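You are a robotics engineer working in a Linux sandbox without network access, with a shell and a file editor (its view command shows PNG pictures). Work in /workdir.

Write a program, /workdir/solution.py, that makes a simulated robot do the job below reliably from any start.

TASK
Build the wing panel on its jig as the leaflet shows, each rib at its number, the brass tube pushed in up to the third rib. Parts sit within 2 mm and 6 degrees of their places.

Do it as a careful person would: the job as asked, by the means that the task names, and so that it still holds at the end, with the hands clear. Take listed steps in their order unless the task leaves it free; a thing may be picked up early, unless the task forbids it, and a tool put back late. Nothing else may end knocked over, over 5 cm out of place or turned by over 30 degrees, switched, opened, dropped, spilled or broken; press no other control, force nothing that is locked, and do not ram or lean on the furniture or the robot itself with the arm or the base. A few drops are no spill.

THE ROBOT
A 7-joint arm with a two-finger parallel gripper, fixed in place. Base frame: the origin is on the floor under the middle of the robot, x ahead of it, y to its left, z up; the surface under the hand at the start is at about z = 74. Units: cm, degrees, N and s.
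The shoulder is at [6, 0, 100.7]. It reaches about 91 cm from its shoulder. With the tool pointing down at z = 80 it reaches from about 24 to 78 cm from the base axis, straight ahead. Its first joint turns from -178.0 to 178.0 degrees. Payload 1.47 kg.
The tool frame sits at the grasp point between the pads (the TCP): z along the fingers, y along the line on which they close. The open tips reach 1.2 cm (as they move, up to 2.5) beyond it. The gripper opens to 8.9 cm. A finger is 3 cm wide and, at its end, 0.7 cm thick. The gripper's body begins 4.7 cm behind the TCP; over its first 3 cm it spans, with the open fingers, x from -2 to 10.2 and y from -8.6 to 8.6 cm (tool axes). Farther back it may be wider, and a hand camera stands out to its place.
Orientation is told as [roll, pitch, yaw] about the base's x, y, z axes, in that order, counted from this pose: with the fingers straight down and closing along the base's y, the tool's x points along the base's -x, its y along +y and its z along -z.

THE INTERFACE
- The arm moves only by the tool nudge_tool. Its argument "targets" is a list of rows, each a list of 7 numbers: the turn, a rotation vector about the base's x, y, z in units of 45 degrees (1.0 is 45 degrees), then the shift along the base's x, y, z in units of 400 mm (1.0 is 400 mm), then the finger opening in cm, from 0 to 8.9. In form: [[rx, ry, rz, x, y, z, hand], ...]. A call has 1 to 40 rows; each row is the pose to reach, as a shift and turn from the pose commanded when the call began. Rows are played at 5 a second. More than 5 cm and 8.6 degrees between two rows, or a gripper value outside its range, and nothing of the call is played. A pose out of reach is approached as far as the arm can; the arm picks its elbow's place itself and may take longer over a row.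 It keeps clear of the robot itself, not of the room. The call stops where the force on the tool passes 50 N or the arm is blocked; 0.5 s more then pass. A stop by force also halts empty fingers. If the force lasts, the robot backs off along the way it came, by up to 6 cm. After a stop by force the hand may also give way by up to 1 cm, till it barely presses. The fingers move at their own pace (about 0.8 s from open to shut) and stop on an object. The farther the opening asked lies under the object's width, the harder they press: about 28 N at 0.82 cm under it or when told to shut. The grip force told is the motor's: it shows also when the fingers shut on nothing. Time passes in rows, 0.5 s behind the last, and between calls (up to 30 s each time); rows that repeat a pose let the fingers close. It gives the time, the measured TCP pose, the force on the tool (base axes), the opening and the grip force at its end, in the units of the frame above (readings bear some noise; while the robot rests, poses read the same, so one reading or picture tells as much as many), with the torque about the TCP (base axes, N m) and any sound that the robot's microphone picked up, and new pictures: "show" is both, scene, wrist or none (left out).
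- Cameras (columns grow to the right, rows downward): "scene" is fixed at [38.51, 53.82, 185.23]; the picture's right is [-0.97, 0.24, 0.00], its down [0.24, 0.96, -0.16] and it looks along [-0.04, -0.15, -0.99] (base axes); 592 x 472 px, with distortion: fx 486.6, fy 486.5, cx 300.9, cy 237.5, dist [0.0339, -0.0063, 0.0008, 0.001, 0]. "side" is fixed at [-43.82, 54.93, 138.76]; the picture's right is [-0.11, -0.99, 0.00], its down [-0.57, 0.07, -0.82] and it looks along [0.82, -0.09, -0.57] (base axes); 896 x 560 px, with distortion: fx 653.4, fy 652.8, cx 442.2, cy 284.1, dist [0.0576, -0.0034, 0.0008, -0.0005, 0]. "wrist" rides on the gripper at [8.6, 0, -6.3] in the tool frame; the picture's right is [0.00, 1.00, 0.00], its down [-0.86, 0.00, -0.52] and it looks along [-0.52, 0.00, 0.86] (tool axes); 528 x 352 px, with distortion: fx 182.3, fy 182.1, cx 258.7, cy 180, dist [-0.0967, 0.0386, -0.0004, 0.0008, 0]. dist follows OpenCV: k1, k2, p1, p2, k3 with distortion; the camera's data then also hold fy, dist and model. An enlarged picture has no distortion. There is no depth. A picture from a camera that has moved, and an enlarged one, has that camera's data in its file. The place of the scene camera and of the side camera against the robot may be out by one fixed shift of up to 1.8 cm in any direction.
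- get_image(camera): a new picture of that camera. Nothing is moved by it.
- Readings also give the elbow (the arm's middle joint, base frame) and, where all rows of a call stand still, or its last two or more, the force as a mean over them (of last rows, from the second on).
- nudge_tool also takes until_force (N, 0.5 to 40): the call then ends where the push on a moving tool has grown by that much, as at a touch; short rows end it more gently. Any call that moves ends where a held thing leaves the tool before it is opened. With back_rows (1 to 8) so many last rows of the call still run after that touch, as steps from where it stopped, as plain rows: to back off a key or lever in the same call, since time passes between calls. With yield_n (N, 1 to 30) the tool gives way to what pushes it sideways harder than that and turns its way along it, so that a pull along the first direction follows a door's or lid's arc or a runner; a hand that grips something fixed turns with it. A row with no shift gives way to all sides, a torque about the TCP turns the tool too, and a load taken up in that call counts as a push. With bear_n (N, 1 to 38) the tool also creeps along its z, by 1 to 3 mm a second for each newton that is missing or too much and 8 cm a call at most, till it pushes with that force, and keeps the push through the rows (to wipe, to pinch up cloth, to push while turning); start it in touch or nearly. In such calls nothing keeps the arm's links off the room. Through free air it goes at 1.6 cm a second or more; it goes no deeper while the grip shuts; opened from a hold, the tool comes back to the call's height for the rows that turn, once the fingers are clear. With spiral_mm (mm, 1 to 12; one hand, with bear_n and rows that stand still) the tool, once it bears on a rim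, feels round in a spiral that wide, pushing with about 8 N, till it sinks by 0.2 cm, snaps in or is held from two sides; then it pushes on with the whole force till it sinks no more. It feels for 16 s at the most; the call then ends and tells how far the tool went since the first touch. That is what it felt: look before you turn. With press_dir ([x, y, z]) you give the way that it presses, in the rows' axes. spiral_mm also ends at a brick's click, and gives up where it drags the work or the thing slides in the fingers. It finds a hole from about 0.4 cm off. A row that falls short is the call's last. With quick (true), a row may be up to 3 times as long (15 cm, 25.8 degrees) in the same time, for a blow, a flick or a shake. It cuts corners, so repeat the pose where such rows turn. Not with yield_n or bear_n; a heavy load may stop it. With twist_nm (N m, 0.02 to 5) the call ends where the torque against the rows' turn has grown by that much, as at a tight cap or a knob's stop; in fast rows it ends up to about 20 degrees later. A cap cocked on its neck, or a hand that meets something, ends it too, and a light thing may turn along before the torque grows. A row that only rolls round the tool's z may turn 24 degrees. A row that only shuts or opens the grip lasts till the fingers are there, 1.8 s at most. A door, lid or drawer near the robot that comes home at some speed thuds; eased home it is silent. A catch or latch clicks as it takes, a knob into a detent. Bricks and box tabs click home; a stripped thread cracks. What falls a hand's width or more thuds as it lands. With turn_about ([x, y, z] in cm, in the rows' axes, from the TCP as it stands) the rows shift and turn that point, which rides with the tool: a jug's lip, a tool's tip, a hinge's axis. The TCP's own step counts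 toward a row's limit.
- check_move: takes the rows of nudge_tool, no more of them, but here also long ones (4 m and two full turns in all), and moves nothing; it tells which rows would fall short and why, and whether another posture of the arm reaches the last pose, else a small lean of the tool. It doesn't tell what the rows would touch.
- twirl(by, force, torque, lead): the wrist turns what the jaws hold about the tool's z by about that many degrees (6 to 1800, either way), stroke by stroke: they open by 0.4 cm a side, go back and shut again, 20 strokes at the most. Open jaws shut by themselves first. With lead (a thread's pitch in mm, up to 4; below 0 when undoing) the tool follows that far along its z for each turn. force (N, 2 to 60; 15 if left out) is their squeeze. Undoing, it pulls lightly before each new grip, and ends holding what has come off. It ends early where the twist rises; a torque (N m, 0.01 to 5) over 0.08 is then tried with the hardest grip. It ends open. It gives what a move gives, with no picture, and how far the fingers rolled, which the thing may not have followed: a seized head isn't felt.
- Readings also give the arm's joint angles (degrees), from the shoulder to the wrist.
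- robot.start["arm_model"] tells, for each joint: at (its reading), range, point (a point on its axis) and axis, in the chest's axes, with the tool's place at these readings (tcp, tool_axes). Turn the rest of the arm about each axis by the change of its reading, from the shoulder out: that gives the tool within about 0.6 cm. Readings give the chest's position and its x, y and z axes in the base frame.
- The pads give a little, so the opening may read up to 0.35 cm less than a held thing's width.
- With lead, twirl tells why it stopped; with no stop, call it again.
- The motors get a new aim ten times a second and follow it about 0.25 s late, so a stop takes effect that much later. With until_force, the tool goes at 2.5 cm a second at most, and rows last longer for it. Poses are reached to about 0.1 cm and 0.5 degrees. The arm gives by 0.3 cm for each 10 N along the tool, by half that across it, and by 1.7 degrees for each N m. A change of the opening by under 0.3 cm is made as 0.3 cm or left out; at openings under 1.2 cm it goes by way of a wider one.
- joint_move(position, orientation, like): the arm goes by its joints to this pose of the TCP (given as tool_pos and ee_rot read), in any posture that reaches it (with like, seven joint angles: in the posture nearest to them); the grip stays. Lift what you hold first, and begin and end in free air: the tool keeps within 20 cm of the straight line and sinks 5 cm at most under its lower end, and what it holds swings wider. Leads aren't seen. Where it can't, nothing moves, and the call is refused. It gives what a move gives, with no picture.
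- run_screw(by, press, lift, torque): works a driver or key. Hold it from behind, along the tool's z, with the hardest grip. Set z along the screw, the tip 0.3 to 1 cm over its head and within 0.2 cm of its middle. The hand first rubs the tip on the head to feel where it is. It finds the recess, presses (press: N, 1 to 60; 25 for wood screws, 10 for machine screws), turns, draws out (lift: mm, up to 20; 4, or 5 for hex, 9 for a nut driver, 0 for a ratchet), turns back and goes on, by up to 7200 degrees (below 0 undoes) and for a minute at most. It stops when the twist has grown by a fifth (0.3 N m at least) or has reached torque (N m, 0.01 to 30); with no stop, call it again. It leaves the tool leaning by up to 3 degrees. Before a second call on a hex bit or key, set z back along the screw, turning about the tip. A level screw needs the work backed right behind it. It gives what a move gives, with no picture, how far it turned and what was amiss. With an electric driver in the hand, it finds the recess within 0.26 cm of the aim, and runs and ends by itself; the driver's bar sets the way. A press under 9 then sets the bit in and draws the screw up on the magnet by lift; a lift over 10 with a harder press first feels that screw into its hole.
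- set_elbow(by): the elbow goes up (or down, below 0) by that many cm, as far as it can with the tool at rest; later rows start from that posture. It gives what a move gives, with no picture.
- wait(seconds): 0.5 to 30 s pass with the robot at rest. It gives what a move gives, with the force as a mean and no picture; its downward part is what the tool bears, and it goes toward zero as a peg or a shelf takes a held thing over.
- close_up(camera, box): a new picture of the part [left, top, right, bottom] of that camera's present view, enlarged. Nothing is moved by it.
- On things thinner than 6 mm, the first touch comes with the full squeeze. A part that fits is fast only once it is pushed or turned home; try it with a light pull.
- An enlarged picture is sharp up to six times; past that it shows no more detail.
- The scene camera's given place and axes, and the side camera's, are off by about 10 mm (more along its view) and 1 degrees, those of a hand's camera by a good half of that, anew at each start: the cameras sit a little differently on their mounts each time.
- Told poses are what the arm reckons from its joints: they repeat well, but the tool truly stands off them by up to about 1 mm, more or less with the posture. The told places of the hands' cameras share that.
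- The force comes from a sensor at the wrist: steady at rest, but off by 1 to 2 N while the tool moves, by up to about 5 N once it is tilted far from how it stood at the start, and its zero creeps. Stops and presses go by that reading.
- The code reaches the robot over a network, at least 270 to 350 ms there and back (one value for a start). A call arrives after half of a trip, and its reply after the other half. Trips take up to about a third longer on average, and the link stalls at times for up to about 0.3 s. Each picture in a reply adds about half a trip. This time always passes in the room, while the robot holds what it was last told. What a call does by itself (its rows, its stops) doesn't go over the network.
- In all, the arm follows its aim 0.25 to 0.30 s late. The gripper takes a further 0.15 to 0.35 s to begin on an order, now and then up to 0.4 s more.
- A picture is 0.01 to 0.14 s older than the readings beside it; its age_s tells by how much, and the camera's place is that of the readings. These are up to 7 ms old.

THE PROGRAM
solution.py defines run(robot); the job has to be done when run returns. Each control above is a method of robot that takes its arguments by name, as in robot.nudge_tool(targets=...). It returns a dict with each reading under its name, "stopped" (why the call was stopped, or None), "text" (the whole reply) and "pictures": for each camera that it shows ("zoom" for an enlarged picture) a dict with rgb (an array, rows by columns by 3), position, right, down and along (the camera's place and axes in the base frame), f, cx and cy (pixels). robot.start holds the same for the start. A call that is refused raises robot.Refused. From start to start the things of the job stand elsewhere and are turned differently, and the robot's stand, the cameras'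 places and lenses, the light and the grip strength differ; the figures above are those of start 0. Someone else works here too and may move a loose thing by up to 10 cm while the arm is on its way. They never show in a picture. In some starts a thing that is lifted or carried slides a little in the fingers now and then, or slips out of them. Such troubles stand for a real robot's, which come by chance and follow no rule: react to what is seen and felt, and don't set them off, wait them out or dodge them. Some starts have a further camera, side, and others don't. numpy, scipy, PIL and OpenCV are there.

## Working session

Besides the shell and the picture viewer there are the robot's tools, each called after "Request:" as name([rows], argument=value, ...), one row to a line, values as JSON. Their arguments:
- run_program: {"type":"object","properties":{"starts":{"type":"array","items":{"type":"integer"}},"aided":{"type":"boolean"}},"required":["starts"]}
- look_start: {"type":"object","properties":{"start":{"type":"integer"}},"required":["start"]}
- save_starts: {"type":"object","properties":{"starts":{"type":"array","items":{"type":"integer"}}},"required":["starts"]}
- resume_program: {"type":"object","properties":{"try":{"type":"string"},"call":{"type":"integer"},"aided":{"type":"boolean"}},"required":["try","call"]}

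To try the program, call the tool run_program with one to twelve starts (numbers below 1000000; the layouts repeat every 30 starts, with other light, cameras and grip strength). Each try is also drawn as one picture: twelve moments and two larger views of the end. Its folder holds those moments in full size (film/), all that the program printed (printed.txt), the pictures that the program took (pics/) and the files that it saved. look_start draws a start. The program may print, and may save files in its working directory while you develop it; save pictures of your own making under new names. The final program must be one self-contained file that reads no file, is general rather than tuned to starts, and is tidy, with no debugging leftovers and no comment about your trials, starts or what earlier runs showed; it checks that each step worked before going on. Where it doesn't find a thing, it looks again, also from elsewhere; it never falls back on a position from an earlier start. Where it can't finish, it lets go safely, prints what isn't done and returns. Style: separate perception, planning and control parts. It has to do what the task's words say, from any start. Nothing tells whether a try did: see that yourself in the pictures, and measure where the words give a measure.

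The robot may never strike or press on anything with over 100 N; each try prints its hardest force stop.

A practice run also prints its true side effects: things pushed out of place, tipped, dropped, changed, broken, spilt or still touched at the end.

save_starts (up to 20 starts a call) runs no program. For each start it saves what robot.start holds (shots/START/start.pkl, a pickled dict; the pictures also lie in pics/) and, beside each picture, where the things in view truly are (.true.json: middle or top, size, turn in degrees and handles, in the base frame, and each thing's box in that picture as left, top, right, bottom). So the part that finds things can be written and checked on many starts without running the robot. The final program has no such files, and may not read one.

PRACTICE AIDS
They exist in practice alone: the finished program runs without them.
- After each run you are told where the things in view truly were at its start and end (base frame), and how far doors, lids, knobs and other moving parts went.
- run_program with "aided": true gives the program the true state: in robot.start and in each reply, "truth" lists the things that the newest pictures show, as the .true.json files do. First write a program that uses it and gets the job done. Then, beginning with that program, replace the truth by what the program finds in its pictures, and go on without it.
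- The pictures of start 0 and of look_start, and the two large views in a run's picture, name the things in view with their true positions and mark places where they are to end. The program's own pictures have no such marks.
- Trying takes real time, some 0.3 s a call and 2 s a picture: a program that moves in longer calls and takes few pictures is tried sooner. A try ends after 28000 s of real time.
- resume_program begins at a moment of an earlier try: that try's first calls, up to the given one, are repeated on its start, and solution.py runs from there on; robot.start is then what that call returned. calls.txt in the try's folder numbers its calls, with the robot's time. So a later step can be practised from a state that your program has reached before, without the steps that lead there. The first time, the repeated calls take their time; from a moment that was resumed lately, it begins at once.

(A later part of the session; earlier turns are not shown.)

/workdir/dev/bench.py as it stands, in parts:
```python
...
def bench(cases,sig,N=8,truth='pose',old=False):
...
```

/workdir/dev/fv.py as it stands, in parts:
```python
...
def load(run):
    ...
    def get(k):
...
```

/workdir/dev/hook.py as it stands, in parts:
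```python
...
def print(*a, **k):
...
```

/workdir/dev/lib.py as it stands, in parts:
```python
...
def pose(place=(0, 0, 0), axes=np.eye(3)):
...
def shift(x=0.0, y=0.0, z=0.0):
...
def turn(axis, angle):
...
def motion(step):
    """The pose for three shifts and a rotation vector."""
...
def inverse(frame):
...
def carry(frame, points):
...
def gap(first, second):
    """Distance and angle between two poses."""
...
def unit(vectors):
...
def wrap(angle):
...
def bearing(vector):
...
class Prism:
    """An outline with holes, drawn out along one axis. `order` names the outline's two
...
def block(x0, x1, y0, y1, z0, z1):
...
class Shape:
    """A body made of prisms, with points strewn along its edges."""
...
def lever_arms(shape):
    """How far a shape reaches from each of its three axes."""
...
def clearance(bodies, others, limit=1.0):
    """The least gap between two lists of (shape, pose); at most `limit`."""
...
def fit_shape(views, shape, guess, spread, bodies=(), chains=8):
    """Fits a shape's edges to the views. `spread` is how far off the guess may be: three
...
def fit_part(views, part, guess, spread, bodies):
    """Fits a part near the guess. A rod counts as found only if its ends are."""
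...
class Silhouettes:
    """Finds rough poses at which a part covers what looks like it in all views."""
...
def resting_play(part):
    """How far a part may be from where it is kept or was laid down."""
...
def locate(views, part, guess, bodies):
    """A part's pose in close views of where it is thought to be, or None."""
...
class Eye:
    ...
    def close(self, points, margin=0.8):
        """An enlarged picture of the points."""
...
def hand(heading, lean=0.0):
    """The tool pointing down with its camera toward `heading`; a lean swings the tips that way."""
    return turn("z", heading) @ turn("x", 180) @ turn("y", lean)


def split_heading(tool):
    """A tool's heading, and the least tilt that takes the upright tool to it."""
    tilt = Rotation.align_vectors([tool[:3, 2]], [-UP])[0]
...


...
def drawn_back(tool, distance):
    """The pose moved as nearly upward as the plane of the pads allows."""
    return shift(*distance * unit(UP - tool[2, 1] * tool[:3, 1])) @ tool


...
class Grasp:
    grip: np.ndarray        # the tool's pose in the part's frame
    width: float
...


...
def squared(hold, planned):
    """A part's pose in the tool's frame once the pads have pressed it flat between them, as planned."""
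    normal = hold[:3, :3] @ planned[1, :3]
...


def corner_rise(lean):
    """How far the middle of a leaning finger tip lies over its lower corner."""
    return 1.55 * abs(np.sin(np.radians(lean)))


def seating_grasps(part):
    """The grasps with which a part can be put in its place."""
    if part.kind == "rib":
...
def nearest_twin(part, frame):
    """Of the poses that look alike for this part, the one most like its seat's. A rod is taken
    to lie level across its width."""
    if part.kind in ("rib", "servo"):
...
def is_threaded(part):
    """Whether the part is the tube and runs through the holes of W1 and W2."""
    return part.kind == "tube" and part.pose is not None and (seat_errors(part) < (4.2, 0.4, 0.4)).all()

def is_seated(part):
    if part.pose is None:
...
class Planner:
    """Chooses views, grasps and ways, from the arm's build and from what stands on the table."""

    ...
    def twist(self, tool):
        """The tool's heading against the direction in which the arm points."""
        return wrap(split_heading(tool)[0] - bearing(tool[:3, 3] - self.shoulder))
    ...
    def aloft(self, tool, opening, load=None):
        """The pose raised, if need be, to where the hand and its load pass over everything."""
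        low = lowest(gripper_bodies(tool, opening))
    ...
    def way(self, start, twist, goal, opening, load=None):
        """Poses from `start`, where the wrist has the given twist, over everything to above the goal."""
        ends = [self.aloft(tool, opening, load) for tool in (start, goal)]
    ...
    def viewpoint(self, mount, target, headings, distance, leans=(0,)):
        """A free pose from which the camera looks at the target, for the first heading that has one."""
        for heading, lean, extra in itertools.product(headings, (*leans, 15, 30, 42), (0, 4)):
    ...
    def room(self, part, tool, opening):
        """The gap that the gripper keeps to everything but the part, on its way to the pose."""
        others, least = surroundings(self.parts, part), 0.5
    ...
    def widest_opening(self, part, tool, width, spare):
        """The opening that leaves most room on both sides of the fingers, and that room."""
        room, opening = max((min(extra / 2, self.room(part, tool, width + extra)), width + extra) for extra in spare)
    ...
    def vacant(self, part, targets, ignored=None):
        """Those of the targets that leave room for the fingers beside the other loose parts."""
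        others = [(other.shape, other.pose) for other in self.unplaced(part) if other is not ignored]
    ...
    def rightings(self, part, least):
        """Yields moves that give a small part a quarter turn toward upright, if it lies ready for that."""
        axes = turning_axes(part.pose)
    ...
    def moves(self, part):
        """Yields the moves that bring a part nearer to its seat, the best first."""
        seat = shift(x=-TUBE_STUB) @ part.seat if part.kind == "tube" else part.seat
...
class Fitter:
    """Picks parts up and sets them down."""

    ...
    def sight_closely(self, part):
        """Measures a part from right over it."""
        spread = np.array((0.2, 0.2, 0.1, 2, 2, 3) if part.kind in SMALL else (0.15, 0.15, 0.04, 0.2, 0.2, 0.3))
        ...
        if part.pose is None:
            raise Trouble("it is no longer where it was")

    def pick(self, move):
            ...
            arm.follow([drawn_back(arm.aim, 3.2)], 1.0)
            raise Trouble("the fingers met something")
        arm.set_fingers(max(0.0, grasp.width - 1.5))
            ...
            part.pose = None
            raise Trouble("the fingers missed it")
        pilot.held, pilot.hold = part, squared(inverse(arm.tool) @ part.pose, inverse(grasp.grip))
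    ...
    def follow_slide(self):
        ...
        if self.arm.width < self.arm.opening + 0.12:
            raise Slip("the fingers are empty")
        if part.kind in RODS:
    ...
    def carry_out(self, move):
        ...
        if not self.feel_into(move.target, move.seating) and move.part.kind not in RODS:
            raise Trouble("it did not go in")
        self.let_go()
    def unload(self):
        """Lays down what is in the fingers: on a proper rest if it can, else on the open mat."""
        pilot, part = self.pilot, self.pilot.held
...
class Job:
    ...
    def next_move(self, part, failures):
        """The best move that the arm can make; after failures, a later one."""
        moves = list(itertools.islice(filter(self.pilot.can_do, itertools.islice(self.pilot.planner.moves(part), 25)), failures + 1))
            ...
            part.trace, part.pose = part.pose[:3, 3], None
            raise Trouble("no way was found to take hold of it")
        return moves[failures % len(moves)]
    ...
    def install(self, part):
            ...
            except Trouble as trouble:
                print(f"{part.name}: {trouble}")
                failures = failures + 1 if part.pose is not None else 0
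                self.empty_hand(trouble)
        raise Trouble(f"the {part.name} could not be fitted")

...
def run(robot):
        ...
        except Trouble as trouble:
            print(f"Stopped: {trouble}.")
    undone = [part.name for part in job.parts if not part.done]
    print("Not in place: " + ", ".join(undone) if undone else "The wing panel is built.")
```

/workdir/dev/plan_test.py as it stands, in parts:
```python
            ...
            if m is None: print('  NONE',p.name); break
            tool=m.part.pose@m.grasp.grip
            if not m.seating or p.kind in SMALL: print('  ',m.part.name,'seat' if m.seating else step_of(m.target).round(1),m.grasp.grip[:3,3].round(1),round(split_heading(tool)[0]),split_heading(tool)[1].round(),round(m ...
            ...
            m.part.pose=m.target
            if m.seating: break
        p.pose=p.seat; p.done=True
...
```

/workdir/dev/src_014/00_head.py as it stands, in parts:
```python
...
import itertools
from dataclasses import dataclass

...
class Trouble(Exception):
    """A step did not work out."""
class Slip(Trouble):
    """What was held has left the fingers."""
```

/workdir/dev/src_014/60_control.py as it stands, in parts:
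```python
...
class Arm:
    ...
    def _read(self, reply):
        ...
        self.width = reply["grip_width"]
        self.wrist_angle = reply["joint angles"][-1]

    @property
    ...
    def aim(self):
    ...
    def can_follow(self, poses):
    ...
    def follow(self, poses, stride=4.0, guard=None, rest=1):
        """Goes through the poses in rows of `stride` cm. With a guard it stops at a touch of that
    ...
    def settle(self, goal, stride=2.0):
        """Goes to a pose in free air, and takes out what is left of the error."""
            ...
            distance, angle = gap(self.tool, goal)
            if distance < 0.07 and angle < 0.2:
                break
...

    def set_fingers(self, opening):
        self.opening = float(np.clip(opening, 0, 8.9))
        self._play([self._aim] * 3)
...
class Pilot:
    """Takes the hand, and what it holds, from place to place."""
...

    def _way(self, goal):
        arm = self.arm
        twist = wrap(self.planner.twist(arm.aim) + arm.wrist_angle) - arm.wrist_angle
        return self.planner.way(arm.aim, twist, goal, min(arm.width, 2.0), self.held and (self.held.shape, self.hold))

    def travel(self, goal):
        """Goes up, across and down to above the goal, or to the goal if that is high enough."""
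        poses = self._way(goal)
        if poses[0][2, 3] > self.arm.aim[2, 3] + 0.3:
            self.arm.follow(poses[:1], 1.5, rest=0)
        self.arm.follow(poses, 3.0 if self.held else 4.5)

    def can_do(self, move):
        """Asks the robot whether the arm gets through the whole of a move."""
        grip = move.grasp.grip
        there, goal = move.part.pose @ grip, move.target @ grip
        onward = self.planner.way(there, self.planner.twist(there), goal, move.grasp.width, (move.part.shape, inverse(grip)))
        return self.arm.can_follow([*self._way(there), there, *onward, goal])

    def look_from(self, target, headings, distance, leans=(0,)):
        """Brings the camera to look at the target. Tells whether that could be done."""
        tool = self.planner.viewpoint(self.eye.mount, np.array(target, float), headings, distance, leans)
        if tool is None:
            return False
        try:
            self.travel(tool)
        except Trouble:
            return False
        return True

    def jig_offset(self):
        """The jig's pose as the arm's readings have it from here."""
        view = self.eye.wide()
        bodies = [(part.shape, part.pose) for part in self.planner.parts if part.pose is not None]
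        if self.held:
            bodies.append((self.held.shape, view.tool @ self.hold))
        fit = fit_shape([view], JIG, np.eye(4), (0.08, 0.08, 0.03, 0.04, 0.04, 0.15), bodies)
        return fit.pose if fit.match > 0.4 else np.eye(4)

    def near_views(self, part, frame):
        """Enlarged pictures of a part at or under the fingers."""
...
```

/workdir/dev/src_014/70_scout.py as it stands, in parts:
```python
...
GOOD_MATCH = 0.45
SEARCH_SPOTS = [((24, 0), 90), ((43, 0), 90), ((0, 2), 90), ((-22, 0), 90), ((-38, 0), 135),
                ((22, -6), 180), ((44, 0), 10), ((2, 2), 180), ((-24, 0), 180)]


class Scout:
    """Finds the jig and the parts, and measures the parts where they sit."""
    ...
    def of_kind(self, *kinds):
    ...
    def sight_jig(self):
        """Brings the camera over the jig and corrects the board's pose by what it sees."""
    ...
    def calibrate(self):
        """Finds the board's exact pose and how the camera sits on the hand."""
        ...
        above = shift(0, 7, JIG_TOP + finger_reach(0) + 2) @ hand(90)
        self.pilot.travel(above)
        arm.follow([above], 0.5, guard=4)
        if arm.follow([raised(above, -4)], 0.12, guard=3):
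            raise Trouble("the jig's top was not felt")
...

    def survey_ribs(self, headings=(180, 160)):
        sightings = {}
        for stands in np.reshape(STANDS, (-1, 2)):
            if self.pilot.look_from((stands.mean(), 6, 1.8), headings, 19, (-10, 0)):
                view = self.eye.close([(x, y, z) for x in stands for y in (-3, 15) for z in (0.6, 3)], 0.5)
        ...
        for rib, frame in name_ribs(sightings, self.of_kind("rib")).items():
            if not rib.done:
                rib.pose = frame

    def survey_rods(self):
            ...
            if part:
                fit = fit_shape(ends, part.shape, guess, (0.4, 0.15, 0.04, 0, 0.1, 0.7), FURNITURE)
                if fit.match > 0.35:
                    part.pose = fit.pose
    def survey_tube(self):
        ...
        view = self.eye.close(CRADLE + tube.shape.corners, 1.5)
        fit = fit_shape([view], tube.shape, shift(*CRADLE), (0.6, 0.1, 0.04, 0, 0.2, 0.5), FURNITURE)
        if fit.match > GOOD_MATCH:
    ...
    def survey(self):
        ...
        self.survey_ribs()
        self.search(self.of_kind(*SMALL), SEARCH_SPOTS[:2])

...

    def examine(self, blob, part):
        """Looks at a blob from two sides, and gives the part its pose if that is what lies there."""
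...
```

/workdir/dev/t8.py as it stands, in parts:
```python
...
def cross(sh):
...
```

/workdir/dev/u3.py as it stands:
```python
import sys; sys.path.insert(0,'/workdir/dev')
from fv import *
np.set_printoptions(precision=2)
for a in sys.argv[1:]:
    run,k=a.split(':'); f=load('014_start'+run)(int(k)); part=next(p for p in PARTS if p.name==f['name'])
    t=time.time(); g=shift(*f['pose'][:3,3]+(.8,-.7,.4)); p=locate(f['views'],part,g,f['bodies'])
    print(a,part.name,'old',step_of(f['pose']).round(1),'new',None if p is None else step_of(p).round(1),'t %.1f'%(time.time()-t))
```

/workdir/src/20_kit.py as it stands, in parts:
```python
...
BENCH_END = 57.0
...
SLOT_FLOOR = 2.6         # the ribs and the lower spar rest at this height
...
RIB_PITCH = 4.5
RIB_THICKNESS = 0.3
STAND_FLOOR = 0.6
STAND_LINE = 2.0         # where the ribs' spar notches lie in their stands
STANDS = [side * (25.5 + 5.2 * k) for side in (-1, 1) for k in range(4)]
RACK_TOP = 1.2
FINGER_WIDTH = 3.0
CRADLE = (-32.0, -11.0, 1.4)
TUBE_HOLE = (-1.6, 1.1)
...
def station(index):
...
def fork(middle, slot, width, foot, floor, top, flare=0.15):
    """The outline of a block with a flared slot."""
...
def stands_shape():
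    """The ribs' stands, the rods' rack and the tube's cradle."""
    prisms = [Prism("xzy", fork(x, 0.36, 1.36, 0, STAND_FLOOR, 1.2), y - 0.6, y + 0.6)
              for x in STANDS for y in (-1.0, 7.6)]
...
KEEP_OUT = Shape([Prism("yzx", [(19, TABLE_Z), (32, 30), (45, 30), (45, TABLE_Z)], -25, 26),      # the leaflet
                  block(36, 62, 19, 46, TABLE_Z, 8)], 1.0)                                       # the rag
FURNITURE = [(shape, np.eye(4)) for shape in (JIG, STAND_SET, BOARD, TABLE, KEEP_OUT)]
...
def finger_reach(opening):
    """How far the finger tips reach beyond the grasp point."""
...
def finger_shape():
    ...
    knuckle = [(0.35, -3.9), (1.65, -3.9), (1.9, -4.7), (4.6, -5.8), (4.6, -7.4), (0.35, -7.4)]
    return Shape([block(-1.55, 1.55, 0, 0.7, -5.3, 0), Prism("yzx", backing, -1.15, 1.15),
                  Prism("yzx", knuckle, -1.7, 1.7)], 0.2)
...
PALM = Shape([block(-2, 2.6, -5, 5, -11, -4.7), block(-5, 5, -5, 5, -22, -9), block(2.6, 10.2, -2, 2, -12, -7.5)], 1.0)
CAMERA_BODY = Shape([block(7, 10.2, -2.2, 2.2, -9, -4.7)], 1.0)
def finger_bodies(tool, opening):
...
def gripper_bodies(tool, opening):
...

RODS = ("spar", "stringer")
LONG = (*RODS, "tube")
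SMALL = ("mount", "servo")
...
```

```bash
cd /workdir && cat > src/50_plan.py <<'E'
# ======================================================================================
# Planning: grasps and places
# ======================================================================================

UP = np.array([0.0, 0.0, 1.0])
SAFE_HEIGHT = 6.6       # what travels stays over this
SAG = 0.06              # how far a carried part may come to hang down, for each cm from the fingers
TUBE_STUB = 1.3         # the tube is let go this far short of W3, and then pushed
TURNING_LEAN = 62       # a quarter turn begins at this lean, so that the camera ends clear of the mat
TURNING_DROP = 0.3
OVERHANG = 1.3          # a flat rib that sticks out this far over a stand's side tips up against it
PARKING = [(33, -10), (39, -10), (28, -10), (33, 13), (-32, 13)]


def hand(heading, lean=0.0):
    """The tool pointing down with its camera toward `heading`; a lean swings the tips that way."""
    return turn("z", heading) @ turn("x", 180) @ turn("y", lean)


def split_heading(tool):
    """A tool's heading, and the least tilt that takes the upright tool to it."""
    tilt = Rotation.align_vectors([tool[:3, 2]], [-UP])[0]
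    return bearing(tilt.inv().apply(tool[:3, 0])), tilt.as_rotvec(degrees=True)


def lowest(bodies):
    return min(carry(frame, shape.corners if shape in (PALM, CAMERA_BODY) else shape.points)[:, 2].min()
               for shape, frame in bodies)


def raised(frame, height):
    return shift(z=height) @ frame


def drawn_back(tool, distance):
    """The pose moved as nearly upward as the plane of the pads allows."""
    return shift(*distance * unit(UP - tool[2, 1] * tool[:3, 1])) @ tool


@dataclass
class Grasp:
    grip: np.ndarray            # the tool's pose in the part's frame
    width: float
    cost: float = 0.0
    shallow: bool = False       # whether the tips have to feel their way down to the ground
    swing: np.ndarray = None    # how the shutting pads move the part, in its own frame

    def gripped(self, frame):
        """Where a part that lay at that pose is once the pads have shut."""
        return frame if self.swing is None else frame @ self.swing

    def tool(self, frame):
        return self.gripped(frame) @ self.grip

    @property
    def span(self):
        """The room that the part takes between the open pads."""
        return self.width if self.swing is None else self.width + 0.9


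@dataclass
class Move:
    action: str                 # "seat", "lay", "straighten" or "drag"
    part: Part
    grasp: Grasp
    opening: float              # of the fingers on their way to the part
    target: np.ndarray          # where the part is let go


def pinch(tips, axes, width, cost=0.0):
    return Grasp(shift(*tips) @ axes @ shift(z=-finger_reach(width)), width, cost)


def squared(hold, planned):
    """A part's pose in the tool's frame once the pads have pressed it flat between them, as planned."""
    normal = hold[:3, :3] @ planned[1, :3]
    result = pose(hold[:3, 3], Rotation.align_vectors([(0, 1, 0)], [normal])[0].as_matrix() @ hold[:3, :3])
    result[1, 3] = planned[1, 3]
    return result


def corner_rise(lean):
    """How far the middle of a leaning finger tip lies over its lower corner."""
    return FINGER_WIDTH / 2 * abs(np.sin(np.radians(lean)))


def seating_grasps(part):
    """The grasps with which a part can be put in its place."""
    if part.kind == "rib":
        return [pinch((0, y, z + corner_rise(lean)), hand(90, lean), RIB_THICKNESS, lean / 20 + abs(y - 2.7) / 4 + z)
                for lean in range(0, 45, 5) for y in (2.7, 3.4, 2.12, 4.5, 0.8, 6.3) for z in (0.3, 0.9)]
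    if part.kind == "tube":
        return [pinch((-6.2, 0, -0.5), hand(180), 0.6)]
    if part.kind == "mount":
        return [pinch((x, 0, z), hand(heading, lean), 2.0, abs(x) + z + abs(lean) / 20)
                for heading in (180, 0) for x in (0, 0.35, -0.35) for z in (-0.3, -0.1, 0.1) for lean in (0, 12, -12)]
    if part.kind == "servo":
        return [pinch((x, 0, 0.25), hand(heading), 1.2, abs(x)) for heading in (180, 0) for x in (0, 0.35, -0.35)]
    side = part.shape.most[1] * 2
    return [pinch((x, 0, -side / 2 - depth), hand(heading), side, abs(x) / 12 + (heading == 0) * 0.1 - depth)
            for heading in (180, 0) for x in RIB_PITCH * np.array([0, 1, -1]) for depth in (0.55, 0.2, -0.1)]


def pinches(shape, frame, axis, centre, offsets, insets, leans):
    """Yields grasps from above that shut along one axis of a shape which lies at that pose. They sit
    at the offsets from the centre, and the tips stay short of the shape's underside by the insets."""
    rise, across = frame[2, :3], np.eye(3)[axis]
    down = unit(rise[axis] * across - rise)
    for side, offset in itertools.product((1, -1) if abs(rise[axis]) < 0.75 else (), offsets):
        upright = pose(centre, np.c_[side * np.cross(across, down), side * across, down]) @ shift(x=offset)
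        points = carry(inverse(upright), shape.points)
        depths = points[np.abs(points[:, 0]) < FINGER_WIDTH / 2, 2]
        for inset, lean in itertools.product(insets if len(depths) else (), leans):
            tips = upright @ shift(z=depths.max() - inset - corner_rise(lean)) @ turn("y", lean)
            points = carry(inverse(tips), shape.points)
            bite = points[(np.abs(points[:, 0]) < FINGER_WIDTH / 2) & (points[:, 2] < 0)]
            depth = -bite[:, 2].min(initial=0)
            if 0.17 < depth < 3.7:
                width = np.ptp(bite[:, 1])
                cost = abs(offset) / max(offsets) + abs(lean) / 25 + inset + 0.4 / depth + width / 8 + 2 * abs(rise[axis])
                grip = tips @ shift(0, bite[:, 1].min() + width / 2, -finger_reach(width))
                yield Grasp(grip, width, cost, depth < 0.45)


def handling_grasps(part):
    """Grasps for taking a part, however it lies, to where it can be gripped anew."""
    shape, frame, origin = part.shape, part.pose, np.zeros(3)
    if part.kind in LONG:
        return list(pinches(shape, frame, 1, origin, shape.most[0] * np.linspace(-0.6, 0.6, 9), (-0.3, 0.1), (0, 20, -20)))
    if part.kind in SMALL:
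        return [grasp for axis in range(3) for grasp in
                pinches(shape, frame, axis, origin, (0, 0.8, -0.8, 1.6, -1.6), (0.15, 0.45, 0.8), (0, 25, -25, 45, -45))]
    edges = pinches(shape, frame, 2, origin, (0, 1.2, -1.2, 2.4, -2.4), (0.1,), (0, 12, -12, 24, -24))
    tilt = np.degrees(np.arctan2(frame[2, 0], abs(frame[2, 2]))) * np.sign(frame[2, 2])
    swing = shift(z=1.6) @ turn("y", np.clip(tilt, -25, 25)) @ shift(z=-1.6) if abs(tilt) > 8 else None
    faces = pinches(shape, frame if swing is None else frame @ swing, 0, (0, 1.5, 0), (0, 1.5, -1.5, 3, -3),
                    (0.5, 0.9, 1.3), (0, 15, -15, 30, -30)) if abs(tilt) < 65 else ()
    return [*(replace(grasp, swing=swing) for grasp in faces), *(replace(grasp, cost=grasp.cost + 3) for grasp in edges)]


def presses(part):
    """Yields poses of the shut fingers on top of a part, as grasps."""
    points = carry(part.pose, part.shape.points)
    first, middle, last = landmarks(part, part.pose)
    for lean, aside, share, side in itertools.product((0, 20, 35, -20), (0, 0.5, -0.5), (0, 0.15, -0.15), (0, 180)):
        spot = middle + share * (last - first)
        spot[2] = points[np.linalg.norm(points[:, :2] - spot[:2], axis=1) < 1.8, 2].max()
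        corner = shift(np.sign(lean) * FINGER_WIDTH / 2, aside, -finger_reach(0))
        yield Grasp(inverse(part.pose) @ shift(*spot) @ hand(bearing(last - first) + side, lean) @ corner, 0.0)


def laid(part, axes, x=0.0, y=0.0):
    """The pose of a part that rests on the mat with its middle at that place, turned as `axes`."""
    points = carry(axes, part.shape.points)
    low, high = points.min(axis=0), points.max(axis=0)
    return shift(x - (low[0] + high[0]) / 2, y - (low[1] + high[1]) / 2, -low[2]) @ axes


def resting_axes(frame):
    """How a small part that lies so is to be laid down: with the same side up, and ready
    for a quarter turn toward upright from the +x side."""
    axis = np.abs(frame[2, :3]).argmax()
    up, ahead = np.eye(3)[axis] * np.sign(frame[2, axis]), np.eye(3)[0 if axis == 2 else 2]
    return pose(axes=np.array([ahead, np.cross(up, ahead), up]))


def is_upright(frame):
    return resting_axes(frame)[2, 2] > 0.5


def turning_grasp(part):
    """A grasp for the quarter turn, as deep as the mat allows before and after it."""
    axes = resting_axes(part.pose)
    corners = carry(axes, part.shape.corners)
    x, _, z = corners.min(axis=0) + 0.14
    tips = (x - TURNING_DROP + corner_rise(90 - TURNING_LEAN), 0, z + corner_rise(TURNING_LEAN))
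    grasp = pinch(tips, hand(180, TURNING_LEAN), np.ptp(corners[:, 1]))
    return Grasp(inverse(axes) @ grasp.grip, grasp.width)


def rests(part, frame):
    """Places, the best first, where a part that is now at that pose can be laid down to be gripped anew."""
    if part.kind == "rib":
        stands = sorted(STANDS, key=lambda x: abs(x - 20))
        tipping = [shift(x + side * (STAND_WIDTH / 2 + OVERHANG), 3.3, STAND_TOP + RIB_THICKNESS / 2) @ turn("y", -90 * side)
                   for x in stands for side in (1, -1)]
        return [shift(x, STAND_LINE, STAND_FLOOR) for x in stands] + tipping
    if part.kind == "tube":
        return [shift(*CRADLE) @ turn("z", yaw) for yaw in (0, 180)]
    if part.kind in RODS:
        return [shift(0, y, RACK_TOP + part.shape.most[2]) @ turn("z", yaw)
                for y in (-12.2, -9.1, -15.3, -5.9) for yaw in (0, 180)]
    axes = resting_axes(frame)
    return [laid(part, turn("z", yaw) @ axes, x, y) for x, y in PARKING for yaw in (0, 180)[:1 + int(abs(axes[2, 2]))]]


def parkings(part, hold, width):
    """Poses in which a part, held so by an upright tool, comes down on the open mat."""
    frames = [laid(part, pose(axes=(hand(heading) @ hold)[:3, :3]), x, y) for heading in (180, 0) for x, y in PARKING]
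    return [raised(frame, max(0.0, 0.15 - lowest(finger_bodies(frame @ inverse(hold), width)))) for frame in frames]


def nearest_twin(part, frame):
    """Of the poses that look alike for this part, the one most like its seat's. A rod is taken
    to lie level across its width."""
    if part.kind in ("rib", "servo"):
        return frame
    if part.kind in LONG:
        across = unit(np.cross(UP, frame[:3, 0]))
        frame = pose(frame[:3, 3], np.c_[frame[:3, 0], across, np.cross(frame[:3, 0], across)])
    return frame if frame[0, 0] > 0 else frame @ turn("z", 180)


def landmarks(part, frame):
    """A part's one end, its middle and its other end."""
    middle = (part.shape.least + part.shape.most) / 2
    half = (part.shape.most - part.shape.least) / 2
    return carry(frame, middle + np.outer((-1, 0, 1), half * (half == half.max())))


def displacement(part, frame, other):
    return np.linalg.norm(landmarks(part, frame) - landmarks(part, other), axis=1).max()


def is_within(part, frame, limits, angle=180):
    """Whether a part's landmarks are that near to where that pose has them, along the three axes."""
    return (part.pose is not None and gap(part.pose, frame)[1] < angle
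            and (np.abs(landmarks(part, part.pose) - landmarks(part, frame)) < limits).all())


def is_in_stand(part):
    return any(is_within(part, shift(x, STAND_LINE, STAND_FLOOR), (0.3, 2.5, 0.3), 8) for x in STANDS)


def is_threaded(part):
    """Whether the part is the tube and runs through the holes of W1 and W2."""
    return part.kind == "tube" and is_within(part, part.seat, (4.2, 0.4, 0.4))


def is_askew(part):
    """Whether the part is a rib that stands in its clips, but leans."""
    return part.kind == "rib" and is_within(part, part.seat, (0.45, 0.3, 0.25), 18) and not is_seated(part)


def is_seated(part):
    if part.kind == "tube":
        return is_threaded(part) and part.pose[0, 3] > part.seat[0, 3] - 0.13
    is_free_to_slide = part.kind in RODS and part.seat[2, 3] > SLOT_FLOOR + 1
    return is_within(part, part.seat, (0.15 if is_free_to_slide else 0.25, 0.25, 0.2), 4 if part.kind == "rib" else 5)


def next_probe(felt, first, span):
    """Where to feel for a seat next, or None: by the deepest try so far, on the side to which the part
    was pushed there. `felt` lists each try's place, how far it fell short, and that push."""
    if not felt:
        return first
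    least = min(short for _, short, _ in felt)
    place, _, push = next(result for result in felt if result[1] < least + 0.05)
    lattice = [first + 0.08 * np.array(steps) for steps in itertools.product(*(range(-count, count + 1) for count in span))]
    fresh = [probe for probe in lattice if not any(np.allclose(probe, result[0]) for result in felt)]
    return min(fresh, key=lambda probe: np.linalg.norm(probe - place - 0.04 * np.clip(push, -1.5, 1.5)), default=None)


# ======================================================================================
# Planning: ways and moves
# ======================================================================================

class Planner:
    """Chooses views, grasps and ways, from the arm's build and from what stands on the table."""

    def __init__(self, model, parts):
        points, axes = np.array(model["point"]), np.array(model["axis"])
        self.span = np.linalg.norm(points[3] - points[1]) + np.linalg.norm(points[5] - points[3])
        offset = np.array(model["tcp"]) - points[5]
        self.hand_length = abs(offset @ axes[6])
        self.wrist_offset = np.linalg.norm(np.cross(offset, axes[6]))
        self.shoulder = None        # known once the board is
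        self.parts = parts

    # ---------------------------------------------------------------- the arm

    def twist(self, tool):
        """The tool's heading against the direction in which the arm points."""
        return wrap(split_heading(tool)[0] - bearing(tool[:3, 3] - self.shoulder))

    def reaches(self, tool):
        flange = carry(tool, (0, 0, -self.hand_length))
        inward = self.shoulder - flange
        wrist = flange + self.wrist_offset * unit(inward - (inward @ tool[:3, 2]) * tool[:3, 2])
        stretch = np.linalg.norm(wrist - self.shoulder)
        return tool[2, 2] < -0.4 and 20 < stretch < self.span - 1.3 and abs(self.twist(tool)) < 160

    def aloft(self, tool, load=None):
        """The pose raised, if need be, to where the hand and its load pass over everything."""
        low = lowest(gripper_bodies(tool, 2.0))
        if load:
            low = min(low, lowest([(load[0], tool @ load[1])]) - SAG * lever_arms(load[0]).max())
        return raised(tool, max(0.0, SAFE_HEIGHT - low))

    def way(self, start, twist, goal, opening, load=None):
        """Poses from `start`, where the wrist has the given twist, over everything to above the goal."""
        ends = [self.aloft(tool, load) for tool in (start, goal)]
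        twists = (twist, self.twist(goal))
        headings = [bearing(tool[:3, 3] - self.shoulder) + angle for tool, angle in zip(ends, twists)]
        headings = [near + wrap(split_heading(tool)[0] - near) for tool, near in zip(ends, headings)]
        tilts = [split_heading(tool)[1] for tool in ends]
        swing = max(abs(headings[1] - headings[0]), np.linalg.norm(tilts[1] - tilts[0]))
        count = 2 + int(max(gap(*ends)[0] / 8, swing / 15))
        for bow in (0, -4, 4, -8, -14):
            poses = []
            for share in np.linspace(0, 1, count):
                place = ends[0][:3, 3] * (1 - share) + ends[1][:3, 3] * share + (0, bow * np.sin(np.pi * share), 0)
                tilt = motion(np.r_[0, 0, 0, tilts[0] * (1 - share) + tilts[1] * share])
                tool = shift(*place) @ tilt @ hand(headings[0] * (1 - share) + headings[1] * share)
                poses.append(self.aloft(tool, load))
            bodies = [body for tool in poses[1:-1] for body in gripper_bodies(tool, opening)]
            bodies += [(load[0], tool @ load[1]) for tool in poses[1:-1] if load]
            if clearance(bodies, [(KEEP_OUT, np.eye(4))]) > 0.3:
                break
        return poses

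    def viewpoint(self, mount, target, headings, distance, leans):
        """A free pose from which the camera looks at the target, for the first heading that has one."""
        for heading, lean, extra in itertools.product(headings, (*leans, 15, 30, 42), (0, 4)):
            axes = hand(heading, lean)
            tool = self.aloft(shift(*(target - carry(axes @ mount, (0, 0, distance + extra)))) @ axes)
            if self.reaches(tool) and clearance(gripper_bodies(tool, WIDE_OPEN), [(KEEP_OUT, np.eye(4))]) > 0.5:
                return tool
        return None

    # ---------------------------------------------------------------- room

    def room(self, part, tool, opening):
        """The gap that the gripper keeps to everything but the part, on its way to the pose."""
        others, least = surroundings(self.parts, part), 0.5
        for distance in (0, 0.7, 1.5, 3):
            if least > 0:
                least = clearance(gripper_bodies(drawn_back(tool, distance), opening), others, least)
        return least

    def has_room(self, part, tool, opening, least):
        return self.reaches(tool) and self.reaches(raised(tool, 6)) and self.room(part, tool, opening) > least

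    def widest_opening(self, part, tool, width, spare):
        """The opening that leaves most room on both sides of the fingers, and that room."""
        room, opening = max((min(extra / 2, self.room(part, tool, width + extra)), width + extra) for extra in spare)
        return opening, room

    def unplaced(self, without):
        return [part for part in self.parts if part is not without and part.pose is not None and not part.done]

    def lies_under(self, part, others):
        lifted = [(part.shape, raised(part.pose, height)) for height in np.arange(0.3, 3, 0.15)]
        return clearance(lifted, [(other.shape, other.pose) for other in others], 0.1) < -0.04

    def is_built_in(self, part):
        """Whether the part is about at its seat, with a part of a later step seated on it."""
        later = [other for other in self.parts[self.parts.index(part) + 1:] if other.done]
        return displacement(part, part.pose, part.seat) < 1 and self.lies_under(part, later)

    def is_pinned(self, part):
        """Whether the part can't be lifted without lifting another."""
        if part.kind != "tube" and displacement(part, part.pose, part.seat) < 1:
            return self.is_built_in(part) or self.lies_under(part, self.unplaced(part))
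        return self.lies_under(part, [other for other in self.parts if other is not part and other.pose is not None])

    def vacant(self, part, targets, ignored=None):
        """Those of the targets that leave room for the fingers beside the other loose parts."""
        others = [(other.shape, other.pose) for other in self.unplaced(part) if other is not ignored]
        return [target for target in targets if clearance([(part.shape, target)], others, 2.5) > 2.2
                and clearance([(part.shape, target)], FURNITURE, 0.1) > -0.05]

    # ---------------------------------------------------------------- moves

    def openings(self, part, grasps, least):
        """Yields the grasps that leave the fingers that much room, the best first, each with its opening."""
        for grasp in sorted(grasps, key=lambda grasp: grasp.cost):
            tool = drawn_back(grasp.tool(part.pose), 0.2 * grasp.shallow)
            if self.has_room(part, tool, grasp.span, least):
                opening, room = self.widest_opening(part, tool, grasp.span, (1.3, 0.9, 0.6, 0.4))
                if room > least:
                    yield grasp, opening

    def transfers(self, action, part, grasps, targets, least):
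        """Yields the moves that take a part to one of the targets or, without any, to the open mat."""
        for grasp, opening in () if self.is_pinned(part) else self.openings(part, grasps, least):
            for target in self.vacant(part, parkings(part, inverse(grasp.grip), grasp.width)) if targets is None else targets:
                if self.has_room(part, drawn_back(target @ grasp.grip, 0.2 * grasp.shallow), grasp.width + 0.5, least / 2):
                    yield Move(action, part, grasp, opening, target)
                    break

    def straightenings(self, part):
        """Yields moves that pinch a leaning rib upright where it stands."""
        grasps = [replace(grasp, swing=inverse(part.pose) @ part.seat) for grasp in seating_grasps(part)]
        for grasp, opening in self.openings(part, grasps, 0.1):
            yield Move("straighten", part, grasp, opening, part.seat)

    def rightings(self, part):
        """Yields moves that give a small part a quarter turn toward upright, if it lies ready for that."""
        axes = resting_axes(part.pose)
        if not is_upright(part.pose) and gap(pose(axes=part.pose[:3, :3]), axes)[1] < 25:
            spots = [laid(part, turn("y", -90) @ axes, x, y) for x, y in PARKING]
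            targets = [raised(spot, TURNING_DROP) for spot in self.vacant(part, spots)]
            yield from self.transfers("lay", part, [turning_grasp(part)], targets, 0.05)

    def clearings(self, part, grasps):
        """Yields moves that take other loose parts from over a part, or from where its best grasp needs room."""
        needed = [(part.shape, raised(part.pose, height)) for height in (0, 0.5, 1)]
        for grasp in sorted(grasps, key=lambda grasp: grasp.cost)[:1]:
            needed += finger_bodies(grasp.tool(part.pose), grasp.span + 1.3)

        def leeway(other, frame):
            return clearance([(other.shape, frame)], needed, 0.35)

        for other in self.unplaced(part):
            if leeway(other, other.pose) < 0.2:
                spots = rests(other, other.pose)
                if other.kind in RODS:
                    lines = sorted([other.pose[1, 3], *np.arange(-15.8, -5.2, 0.7)], key=lambda y: abs(y - other.pose[1, 3]))
                    spots = [shift(x, y, RACK_TOP + other.shape.most[2]) for y in lines if y < -5.2 for x in (0, -4.7, 4.7)]
                spots = [spot for spot in self.vacant(other, spots, part) if leeway(other, spot) > 0.25]
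                yield from self.transfers("lay", other, handling_grasps(other), spots, 0.1)

    def drags(self, part, grasps):
        """Yields moves that slide a part, under the shut fingers, to where one of its best grasps has room."""
        others = surroundings(self.parts, part)
        touching = min(0.0, clearance([(part.shape, raised(part.pose, 0.15))], others, 0.1))
        grasps = sorted(grasps, key=lambda grasp: grasp.cost)[:8]
        press = next((grasp for grasp in presses(part) if self.has_room(part, grasp.tool(part.pose), 0, 0.1)), None)
        first, _, last = landmarks(part, part.pose)
        for distance, angle in itertools.product((1, 2, 4, 7, 11), range(0, 360, 45)) if press else ():
            way = distance * turn("z", bearing(last - first) + angle)[:3, 0]
            frames = [shift(*share * way) @ part.pose for share in np.linspace(1, 0, 2 * distance, endpoint=False)]
            if (np.abs(landmarks(part, frames[0])[1, :2]) < (BENCH_END - 5, 16)).all() \
                    and clearance([(part.shape, raised(frame, 0.15)) for frame in frames], others, 0.1) > touching - 0.03 \
                    and all(self.has_room(part, press.tool(frame), 0, 0.1) for frame in frames) \
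                    and any(self.has_room(part, drawn_back(grasp.tool(frames[0]), 0.2), grasp.span + 0.9, 0.22) for grasp in grasps):
                yield Move("drag", part, press, 0.0, frames[0])

    def moves(self, part):
        """Yields the moves that bring a part nearer to its seat, the best first."""
        if is_askew(part):
            yield from self.straightenings(part)
        if self.is_built_in(part):
            return
        seat = shift(x=-TUBE_STUB) @ part.seat if part.kind == "tube" else part.seat
        grasps = handling_grasps(part)
        elsewhere = [rest for rest in self.vacant(part, rests(part, part.pose)) if displacement(part, rest, part.pose) > 1]
        for least in (0.22, 0.07):
            if part.kind != "rib" or is_in_stand(part):
                yield from self.transfers("seat", part, seating_grasps(part), [seat], least)
            if part.kind in SMALL:
                yield from self.rightings(part)
            yield from self.transfers("lay", part, grasps, elsewhere, least)
            yield from self.clearings(part, grasps)
        yield from self.transfers("lay", part, grasps, None, 0.07)
        yield from self.drags(part, grasps)

    def way_out(self, part, frame, hold, width):
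        """A place where a held part, now at that pose, can be laid down."""
        fallback = parkings(part, hold, width)
        return next((rest for rest in self.vacant(part, rests(part, frame) + fallback)
                     if self.has_room(part, drawn_back(rest @ inverse(hold), 0.2), width + 0.5, 0)), fallback[0])


E
python3 - <<'E'
p='/workdir/src/00_head.py'; s=open(p).read()
s=s.replace("from dataclasses import dataclass","from collections import Counter\nfrom dataclasses import dataclass, replace")
open(p,'w').write(s)
p='/workdir/src/20_kit.py'; s=open(p).read()
s=s.replace("STAND_FLOOR = 0.6\n","STAND_FLOOR = 0.6\nSTAND_TOP = 1.2\nSTAND_WIDTH = 1.36\n").replace("FINGER_WIDTH = 3.0\n","FINGER_WIDTH = 3.1\nWIDE_OPEN = 8.9\n")
s=s.replace("fork(x, 0.36, 1.36, 0, STAND_FLOOR, 1.2)","fork(x, 0.36, STAND_WIDTH, 0, STAND_FLOOR, STAND_TOP)")
s=s.replace("block(-1.55, 1.55, 0, 0.7, -5.3, 0)","block(-FINGER_WIDTH / 2, FINGER_WIDTH / 2, 0, 0.7, -5.3, 0)")
s=s.replace('''    return Shape([block(-FINGER_WIDTH / 2, FINGER_WIDTH / 2, 0, 0.7, -5.3, 0), Prism("yzx", backing, -1.15, 1.15),
                  Prism("yzx", knuckle, -1.7, 1.7)], 0.2)''','''    pad = block(-FINGER_WIDTH / 2, FINGER_WIDTH / 2, 0, 0.7, -5.3, 0)
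    return Shape([pad, Prism("yzx", backing, -1.15, 1.15), Prism("yzx", knuckle, -1.7, 1.7)], 0.2)''')
open(p,'w').write(s)

p='/workdir/src/60_control.py'; s=open(p).read()
s=s.replace('''        self.wrist_angle = reply["joint angles"][-1]
''','''        self.joints = reply["joint angles"]
''')
s=s.replace("if distance < 0.07 and angle < 0.2:","if distance < 0.05 and angle < 0.2:")
s=s.replace("np.clip(opening, 0, 8.9)","np.clip(opening, 0, WIDE_OPEN)")
s=s.replace('''    def set_fingers(self, opening):''','''    def change_posture(self, joints):
        """Takes the posture nearest to those joint angles, and comes back to the same pose."""
        angles = Rotation.from_matrix(self._measured[:3, :3] @ np.diag([-1.0, 1.0, -1.0])).as_euler("xyz", degrees=True)
        try:
            self._read(self.robot.joint_move(position=self._measured[:3, 3].tolist(), orientation=angles.tolist(), like=joints))
        except self.robot.Refused:
            return
        self._aim = self._measured

    def set_fingers(self, opening):''')
a=s.index("    def _way(self, goal):"); b=s.index("    def jig_offset")
s=s[:a]+'''    def _way(self, goal):
        arm = self.arm
        twist = wrap(self.planner.twist(arm.aim) + arm.joints[-1]) - arm.joints[-1]
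        if self.held:
            return self.planner.way(arm.aim, twist, goal, arm.width, (self.held.shape, self.hold))
        return self.planner.way(arm.aim, twist, goal, WIDE_OPEN)

    def travel(self, goal):
        """Goes up, across and down to above the goal, or to the goal if that is high enough.
        An empty hand opens on the way, which clears the camera's view."""
        poses = self._way(goal)
        if poses[0][2, 3] > self.arm.aim[2, 3] + 0.3:
            self.arm.follow(poses[:1], 1.5, rest=0)
        if not self.held:
            self.arm.opening = WIDE_OPEN
        self.arm.follow(poses, 3.0 if self.held else 4.5)

    def stand_clear(self):
        self.travel(shift(self.planner.shoulder[0], -8, 28) @ hand(90))

    def unwind(self):
        """Goes back to a plain posture if the shoulder's joints have wound up against each other."""
        if abs(self.arm.joints[2]) > 90:
            self.stand_clear()
            direction = bearing(carry(self.arm.board, self.arm.tool[:3, 3]) - self._shoulder)
            self.arm.change_posture([float(direction), 10.0, 0.0, 95.0, 0.0, 75.0, 0.0])

    def can_do(self, move):
        """Asks the robot whether the arm gets through the whole of a move."""
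        grasp = move.grasp
        there, goal = grasp.tool(move.part.pose), move.target @ grasp.grip
        onward = self.planner.way(there, self.planner.twist(there), goal, grasp.width, (move.part.shape, inverse(grasp.grip)))
        return self.arm.can_follow([*self._way(there), there, *onward, goal])

    def look_from(self, target, headings, distance, leans=(0,)):
        """Brings the camera to look at the target. Tells whether that could be done."""
        tool = self.planner.viewpoint(self.eye.mount, np.array(target, float), headings, distance, leans)
        if tool is None:
            return False
        try:
            self.travel(tool)
        except Trouble:
            return False
        return True

'''+s[b:]
open(p,'w').write(s)

p='/workdir/src/70_scout.py'; s=open(p).read()
s=s.replace('''SEARCH_SPOTS = [((24, 0), 90), ((43, 0), 90), ((0, 2), 90), ((-22, 0), 90), ((-38, 0), 135),
                ((22, -6), 180), ((44, 0), 10), ((2, 2), 180), ((-24, 0), 180)]
''','''SEARCH_STOPS = (24, 43, 0, -22, -40)        # along the board
THREE_SIDES = ((180, 160, 200, 135), (90, 110, 70), (0, 20, 45))
''')
s=s.replace('''        arm = self.arm
        arm.set_fingers(0)
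        sightings = []''','''        arm = self.arm
        sightings = []''')
s=s.replace('''        self.pilot.travel(above)
''','''        self.pilot.travel(above)
        arm.set_fingers(0)
''')
s=s.replace('''                fit = fit_shape(ends, part.shape, guess, (0.4, 0.15, 0.04, 0, 0.1, 0.7), FURNITURE)
                if fit.match > 0.35:''','''                fit = fit_part(ends, part, guess, resting_play(part), FURNITURE)
                if fit.match > 0.35:''')
s=s.replace("fit = fit_shape([view], tube.shape, shift(*CRADLE), (0.6, 0.1, 0.04, 0, 0.2, 0.5), FURNITURE)","fit = fit_part([view], tube, shift(*CRADLE), resting_play(tube), FURNITURE)")
s=s.replace('''    def survey_ribs(self, headings=(180, 160)):''','''    def survey_ribs(self):''').replace("(stands.mean(), 6, 1.8), headings, 19","(stands.mean(), 6, 1.8), (180, 160), 19")
s=s.replace('''            if not rib.done:
                rib.pose = frame''','''            rib.pose = frame''')
s=s.replace("self.search(self.of_kind(*SMALL), SEARCH_SPOTS[:2])","self.search(self.of_kind(*SMALL)[::-1], SEARCH_STOPS[:2])")
a=s.index("    def examine(")
s=s[:a]+'''    def look_around(self, points, margin, distance):
        """Enlarged pictures of the points from up to three sides."""
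        middle = (np.min(points, axis=0) + np.max(points, axis=0)) / 2
        return [self.eye.close(points, margin) for headings in THREE_SIDES if self.pilot.look_from(middle, headings, distance)]

    def examine(self, part, guess):
        """Looks closely at where a part is thought to be, and gives it its pose if it is there."""
        points = carry(guess, part.shape.corners)
        views = self.look_around(points, 2.2, max(17, 0.6 * np.ptp(points, axis=0).max()))
        if len(views) > 1:
            part.pose = locate(views, part, guess, surroundings(self.parts, part))

    def search(self, parts, stops):
        """Looks for the parts from over one stop after another."""
        for x in stops:
            missing = [part for part in parts if part.pose is None]
            views = self.look_around([(x + dx, y, 0) for dx in (-15, 15) for y in (-17, 17)], 1, 28) if missing else []
            for part in missing if views else ():
                silhouettes, tried = Silhouettes(views, part, surroundings(self.parts)), []
                while part.pose is None and len(tried) < 3 and (guesses := silhouettes.poses(tried)):
                    self.examine(part, guesses[0])
                    tried.append(landmarks(part, guesses[0])[1])

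    def find(self, part):
        """Looks for a part where it was last known to be, and then all over the bench."""
        part.pose, stops = None, SEARCH_STOPS
        if part.trace is not None:
            self.examine(part, part.trace)
            x = float(np.clip(part.trace[0, 3], min(stops), max(stops)))
            stops = [x, *sorted(stops, key=lambda stop: abs(stop - x))]
        self.search([part], stops)
        if part.pose is None:
            raise Trouble(f"the {part.name} was not found")

    # ---------------------------------------------------------------- the parts on the jig

    def inspect(self, parts):
        """Measures parts against the jig, each from two directions or more, and notes whether they are seated."""
        points = np.vstack([carry(part.seat, part.shape.points) for part in parts])
        low, high = points[:, 0].min(), points[:, 0].max()
        stations = np.linspace(low + 4.5, high - 4.5, 2 + (len(parts) > 1)) if high - low > 15 else [(low + high) / 2]
        sides = [(135, -15), (45, -15)] if any(part.kind not in LONG for part in parts) else [(90, -15)]
        sides += [(90, 45)] if any(part.kind in LONG for part in parts) else []
        views = []
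        for k, x in enumerate(stations):
            near = points[np.abs(points[:, 0] - x) < 7.5]
            for heading, lean in sides[::-1 if k % 2 else 1]:
                if self.pilot.look_from((near.min(axis=0) + near.max(axis=0)) / 2, (heading, 90), 19, (lean, 0)):
                    view = self.eye.close(near)
                    view.camera = inverse(self.pilot.jig_offset()) @ view.camera
                    views.append(view)
        for part in parts:
            spread = np.r_[0.2, 0.2, 0.2, np.minimum(3, 12 / lever_arms(part.shape))]
            spread[3] *= part.kind not in LONG
            if part.kind == "tube":
                spread *= (2, 0.15, 0.15, 0, 0.1, 0.1)
            fit = fit_part(views, part, part.seat, spread, surroundings(self.parts, part))
            part.pose, part.trace = fit.pose if fit.match > 0.4 else None, part.seat
            part.done = is_seated(part)

    def review(self):
        """Checks all that has been seated; what seems amiss gets a second look of its own. A part
        with others seated on it can't have left its place, though a rib may have come to lean."""
        seated = [part for part in self.parts if part.done]
        if seated:
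            self.inspect(seated)
        for part in reversed(seated):
            if not part.done:
                self.inspect([part])
            if not part.done and not is_askew(part) and self.pilot.planner.is_built_in(part, part.seat):
                part.pose, part.done = part.seat, True


'''
open(p,'w').write(s)
p='/workdir/src/50_plan.py'; s=open(p).read()
s=s.replace('''    def lies_under(self, part, others):
        lifted = [(part.shape, raised(part.pose, height)) for height in np.arange(0.3, 3, 0.15)]
        return clearance(lifted, [(other.shape, other.pose) for other in others], 0.1) < -0.04

    def is_built_in(self, part):
        """Whether the part is about at its seat, with a part of a later step seated on it."""
        later = [other for other in self.parts[self.parts.index(part) + 1:] if other.done]
        return displacement(part, part.pose, part.seat) < 1 and self.lies_under(part, later)
''','''    def is_built_in(self, part, frame):
        """Whether that pose is about the part's seat, and a part of a later step is seated on it."""
        later = [other for other in self.parts[self.parts.index(part) + 1:] if other.done]
        return displacement(part, frame, part.seat) < 1 and lies_under(part, frame, later)
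''')
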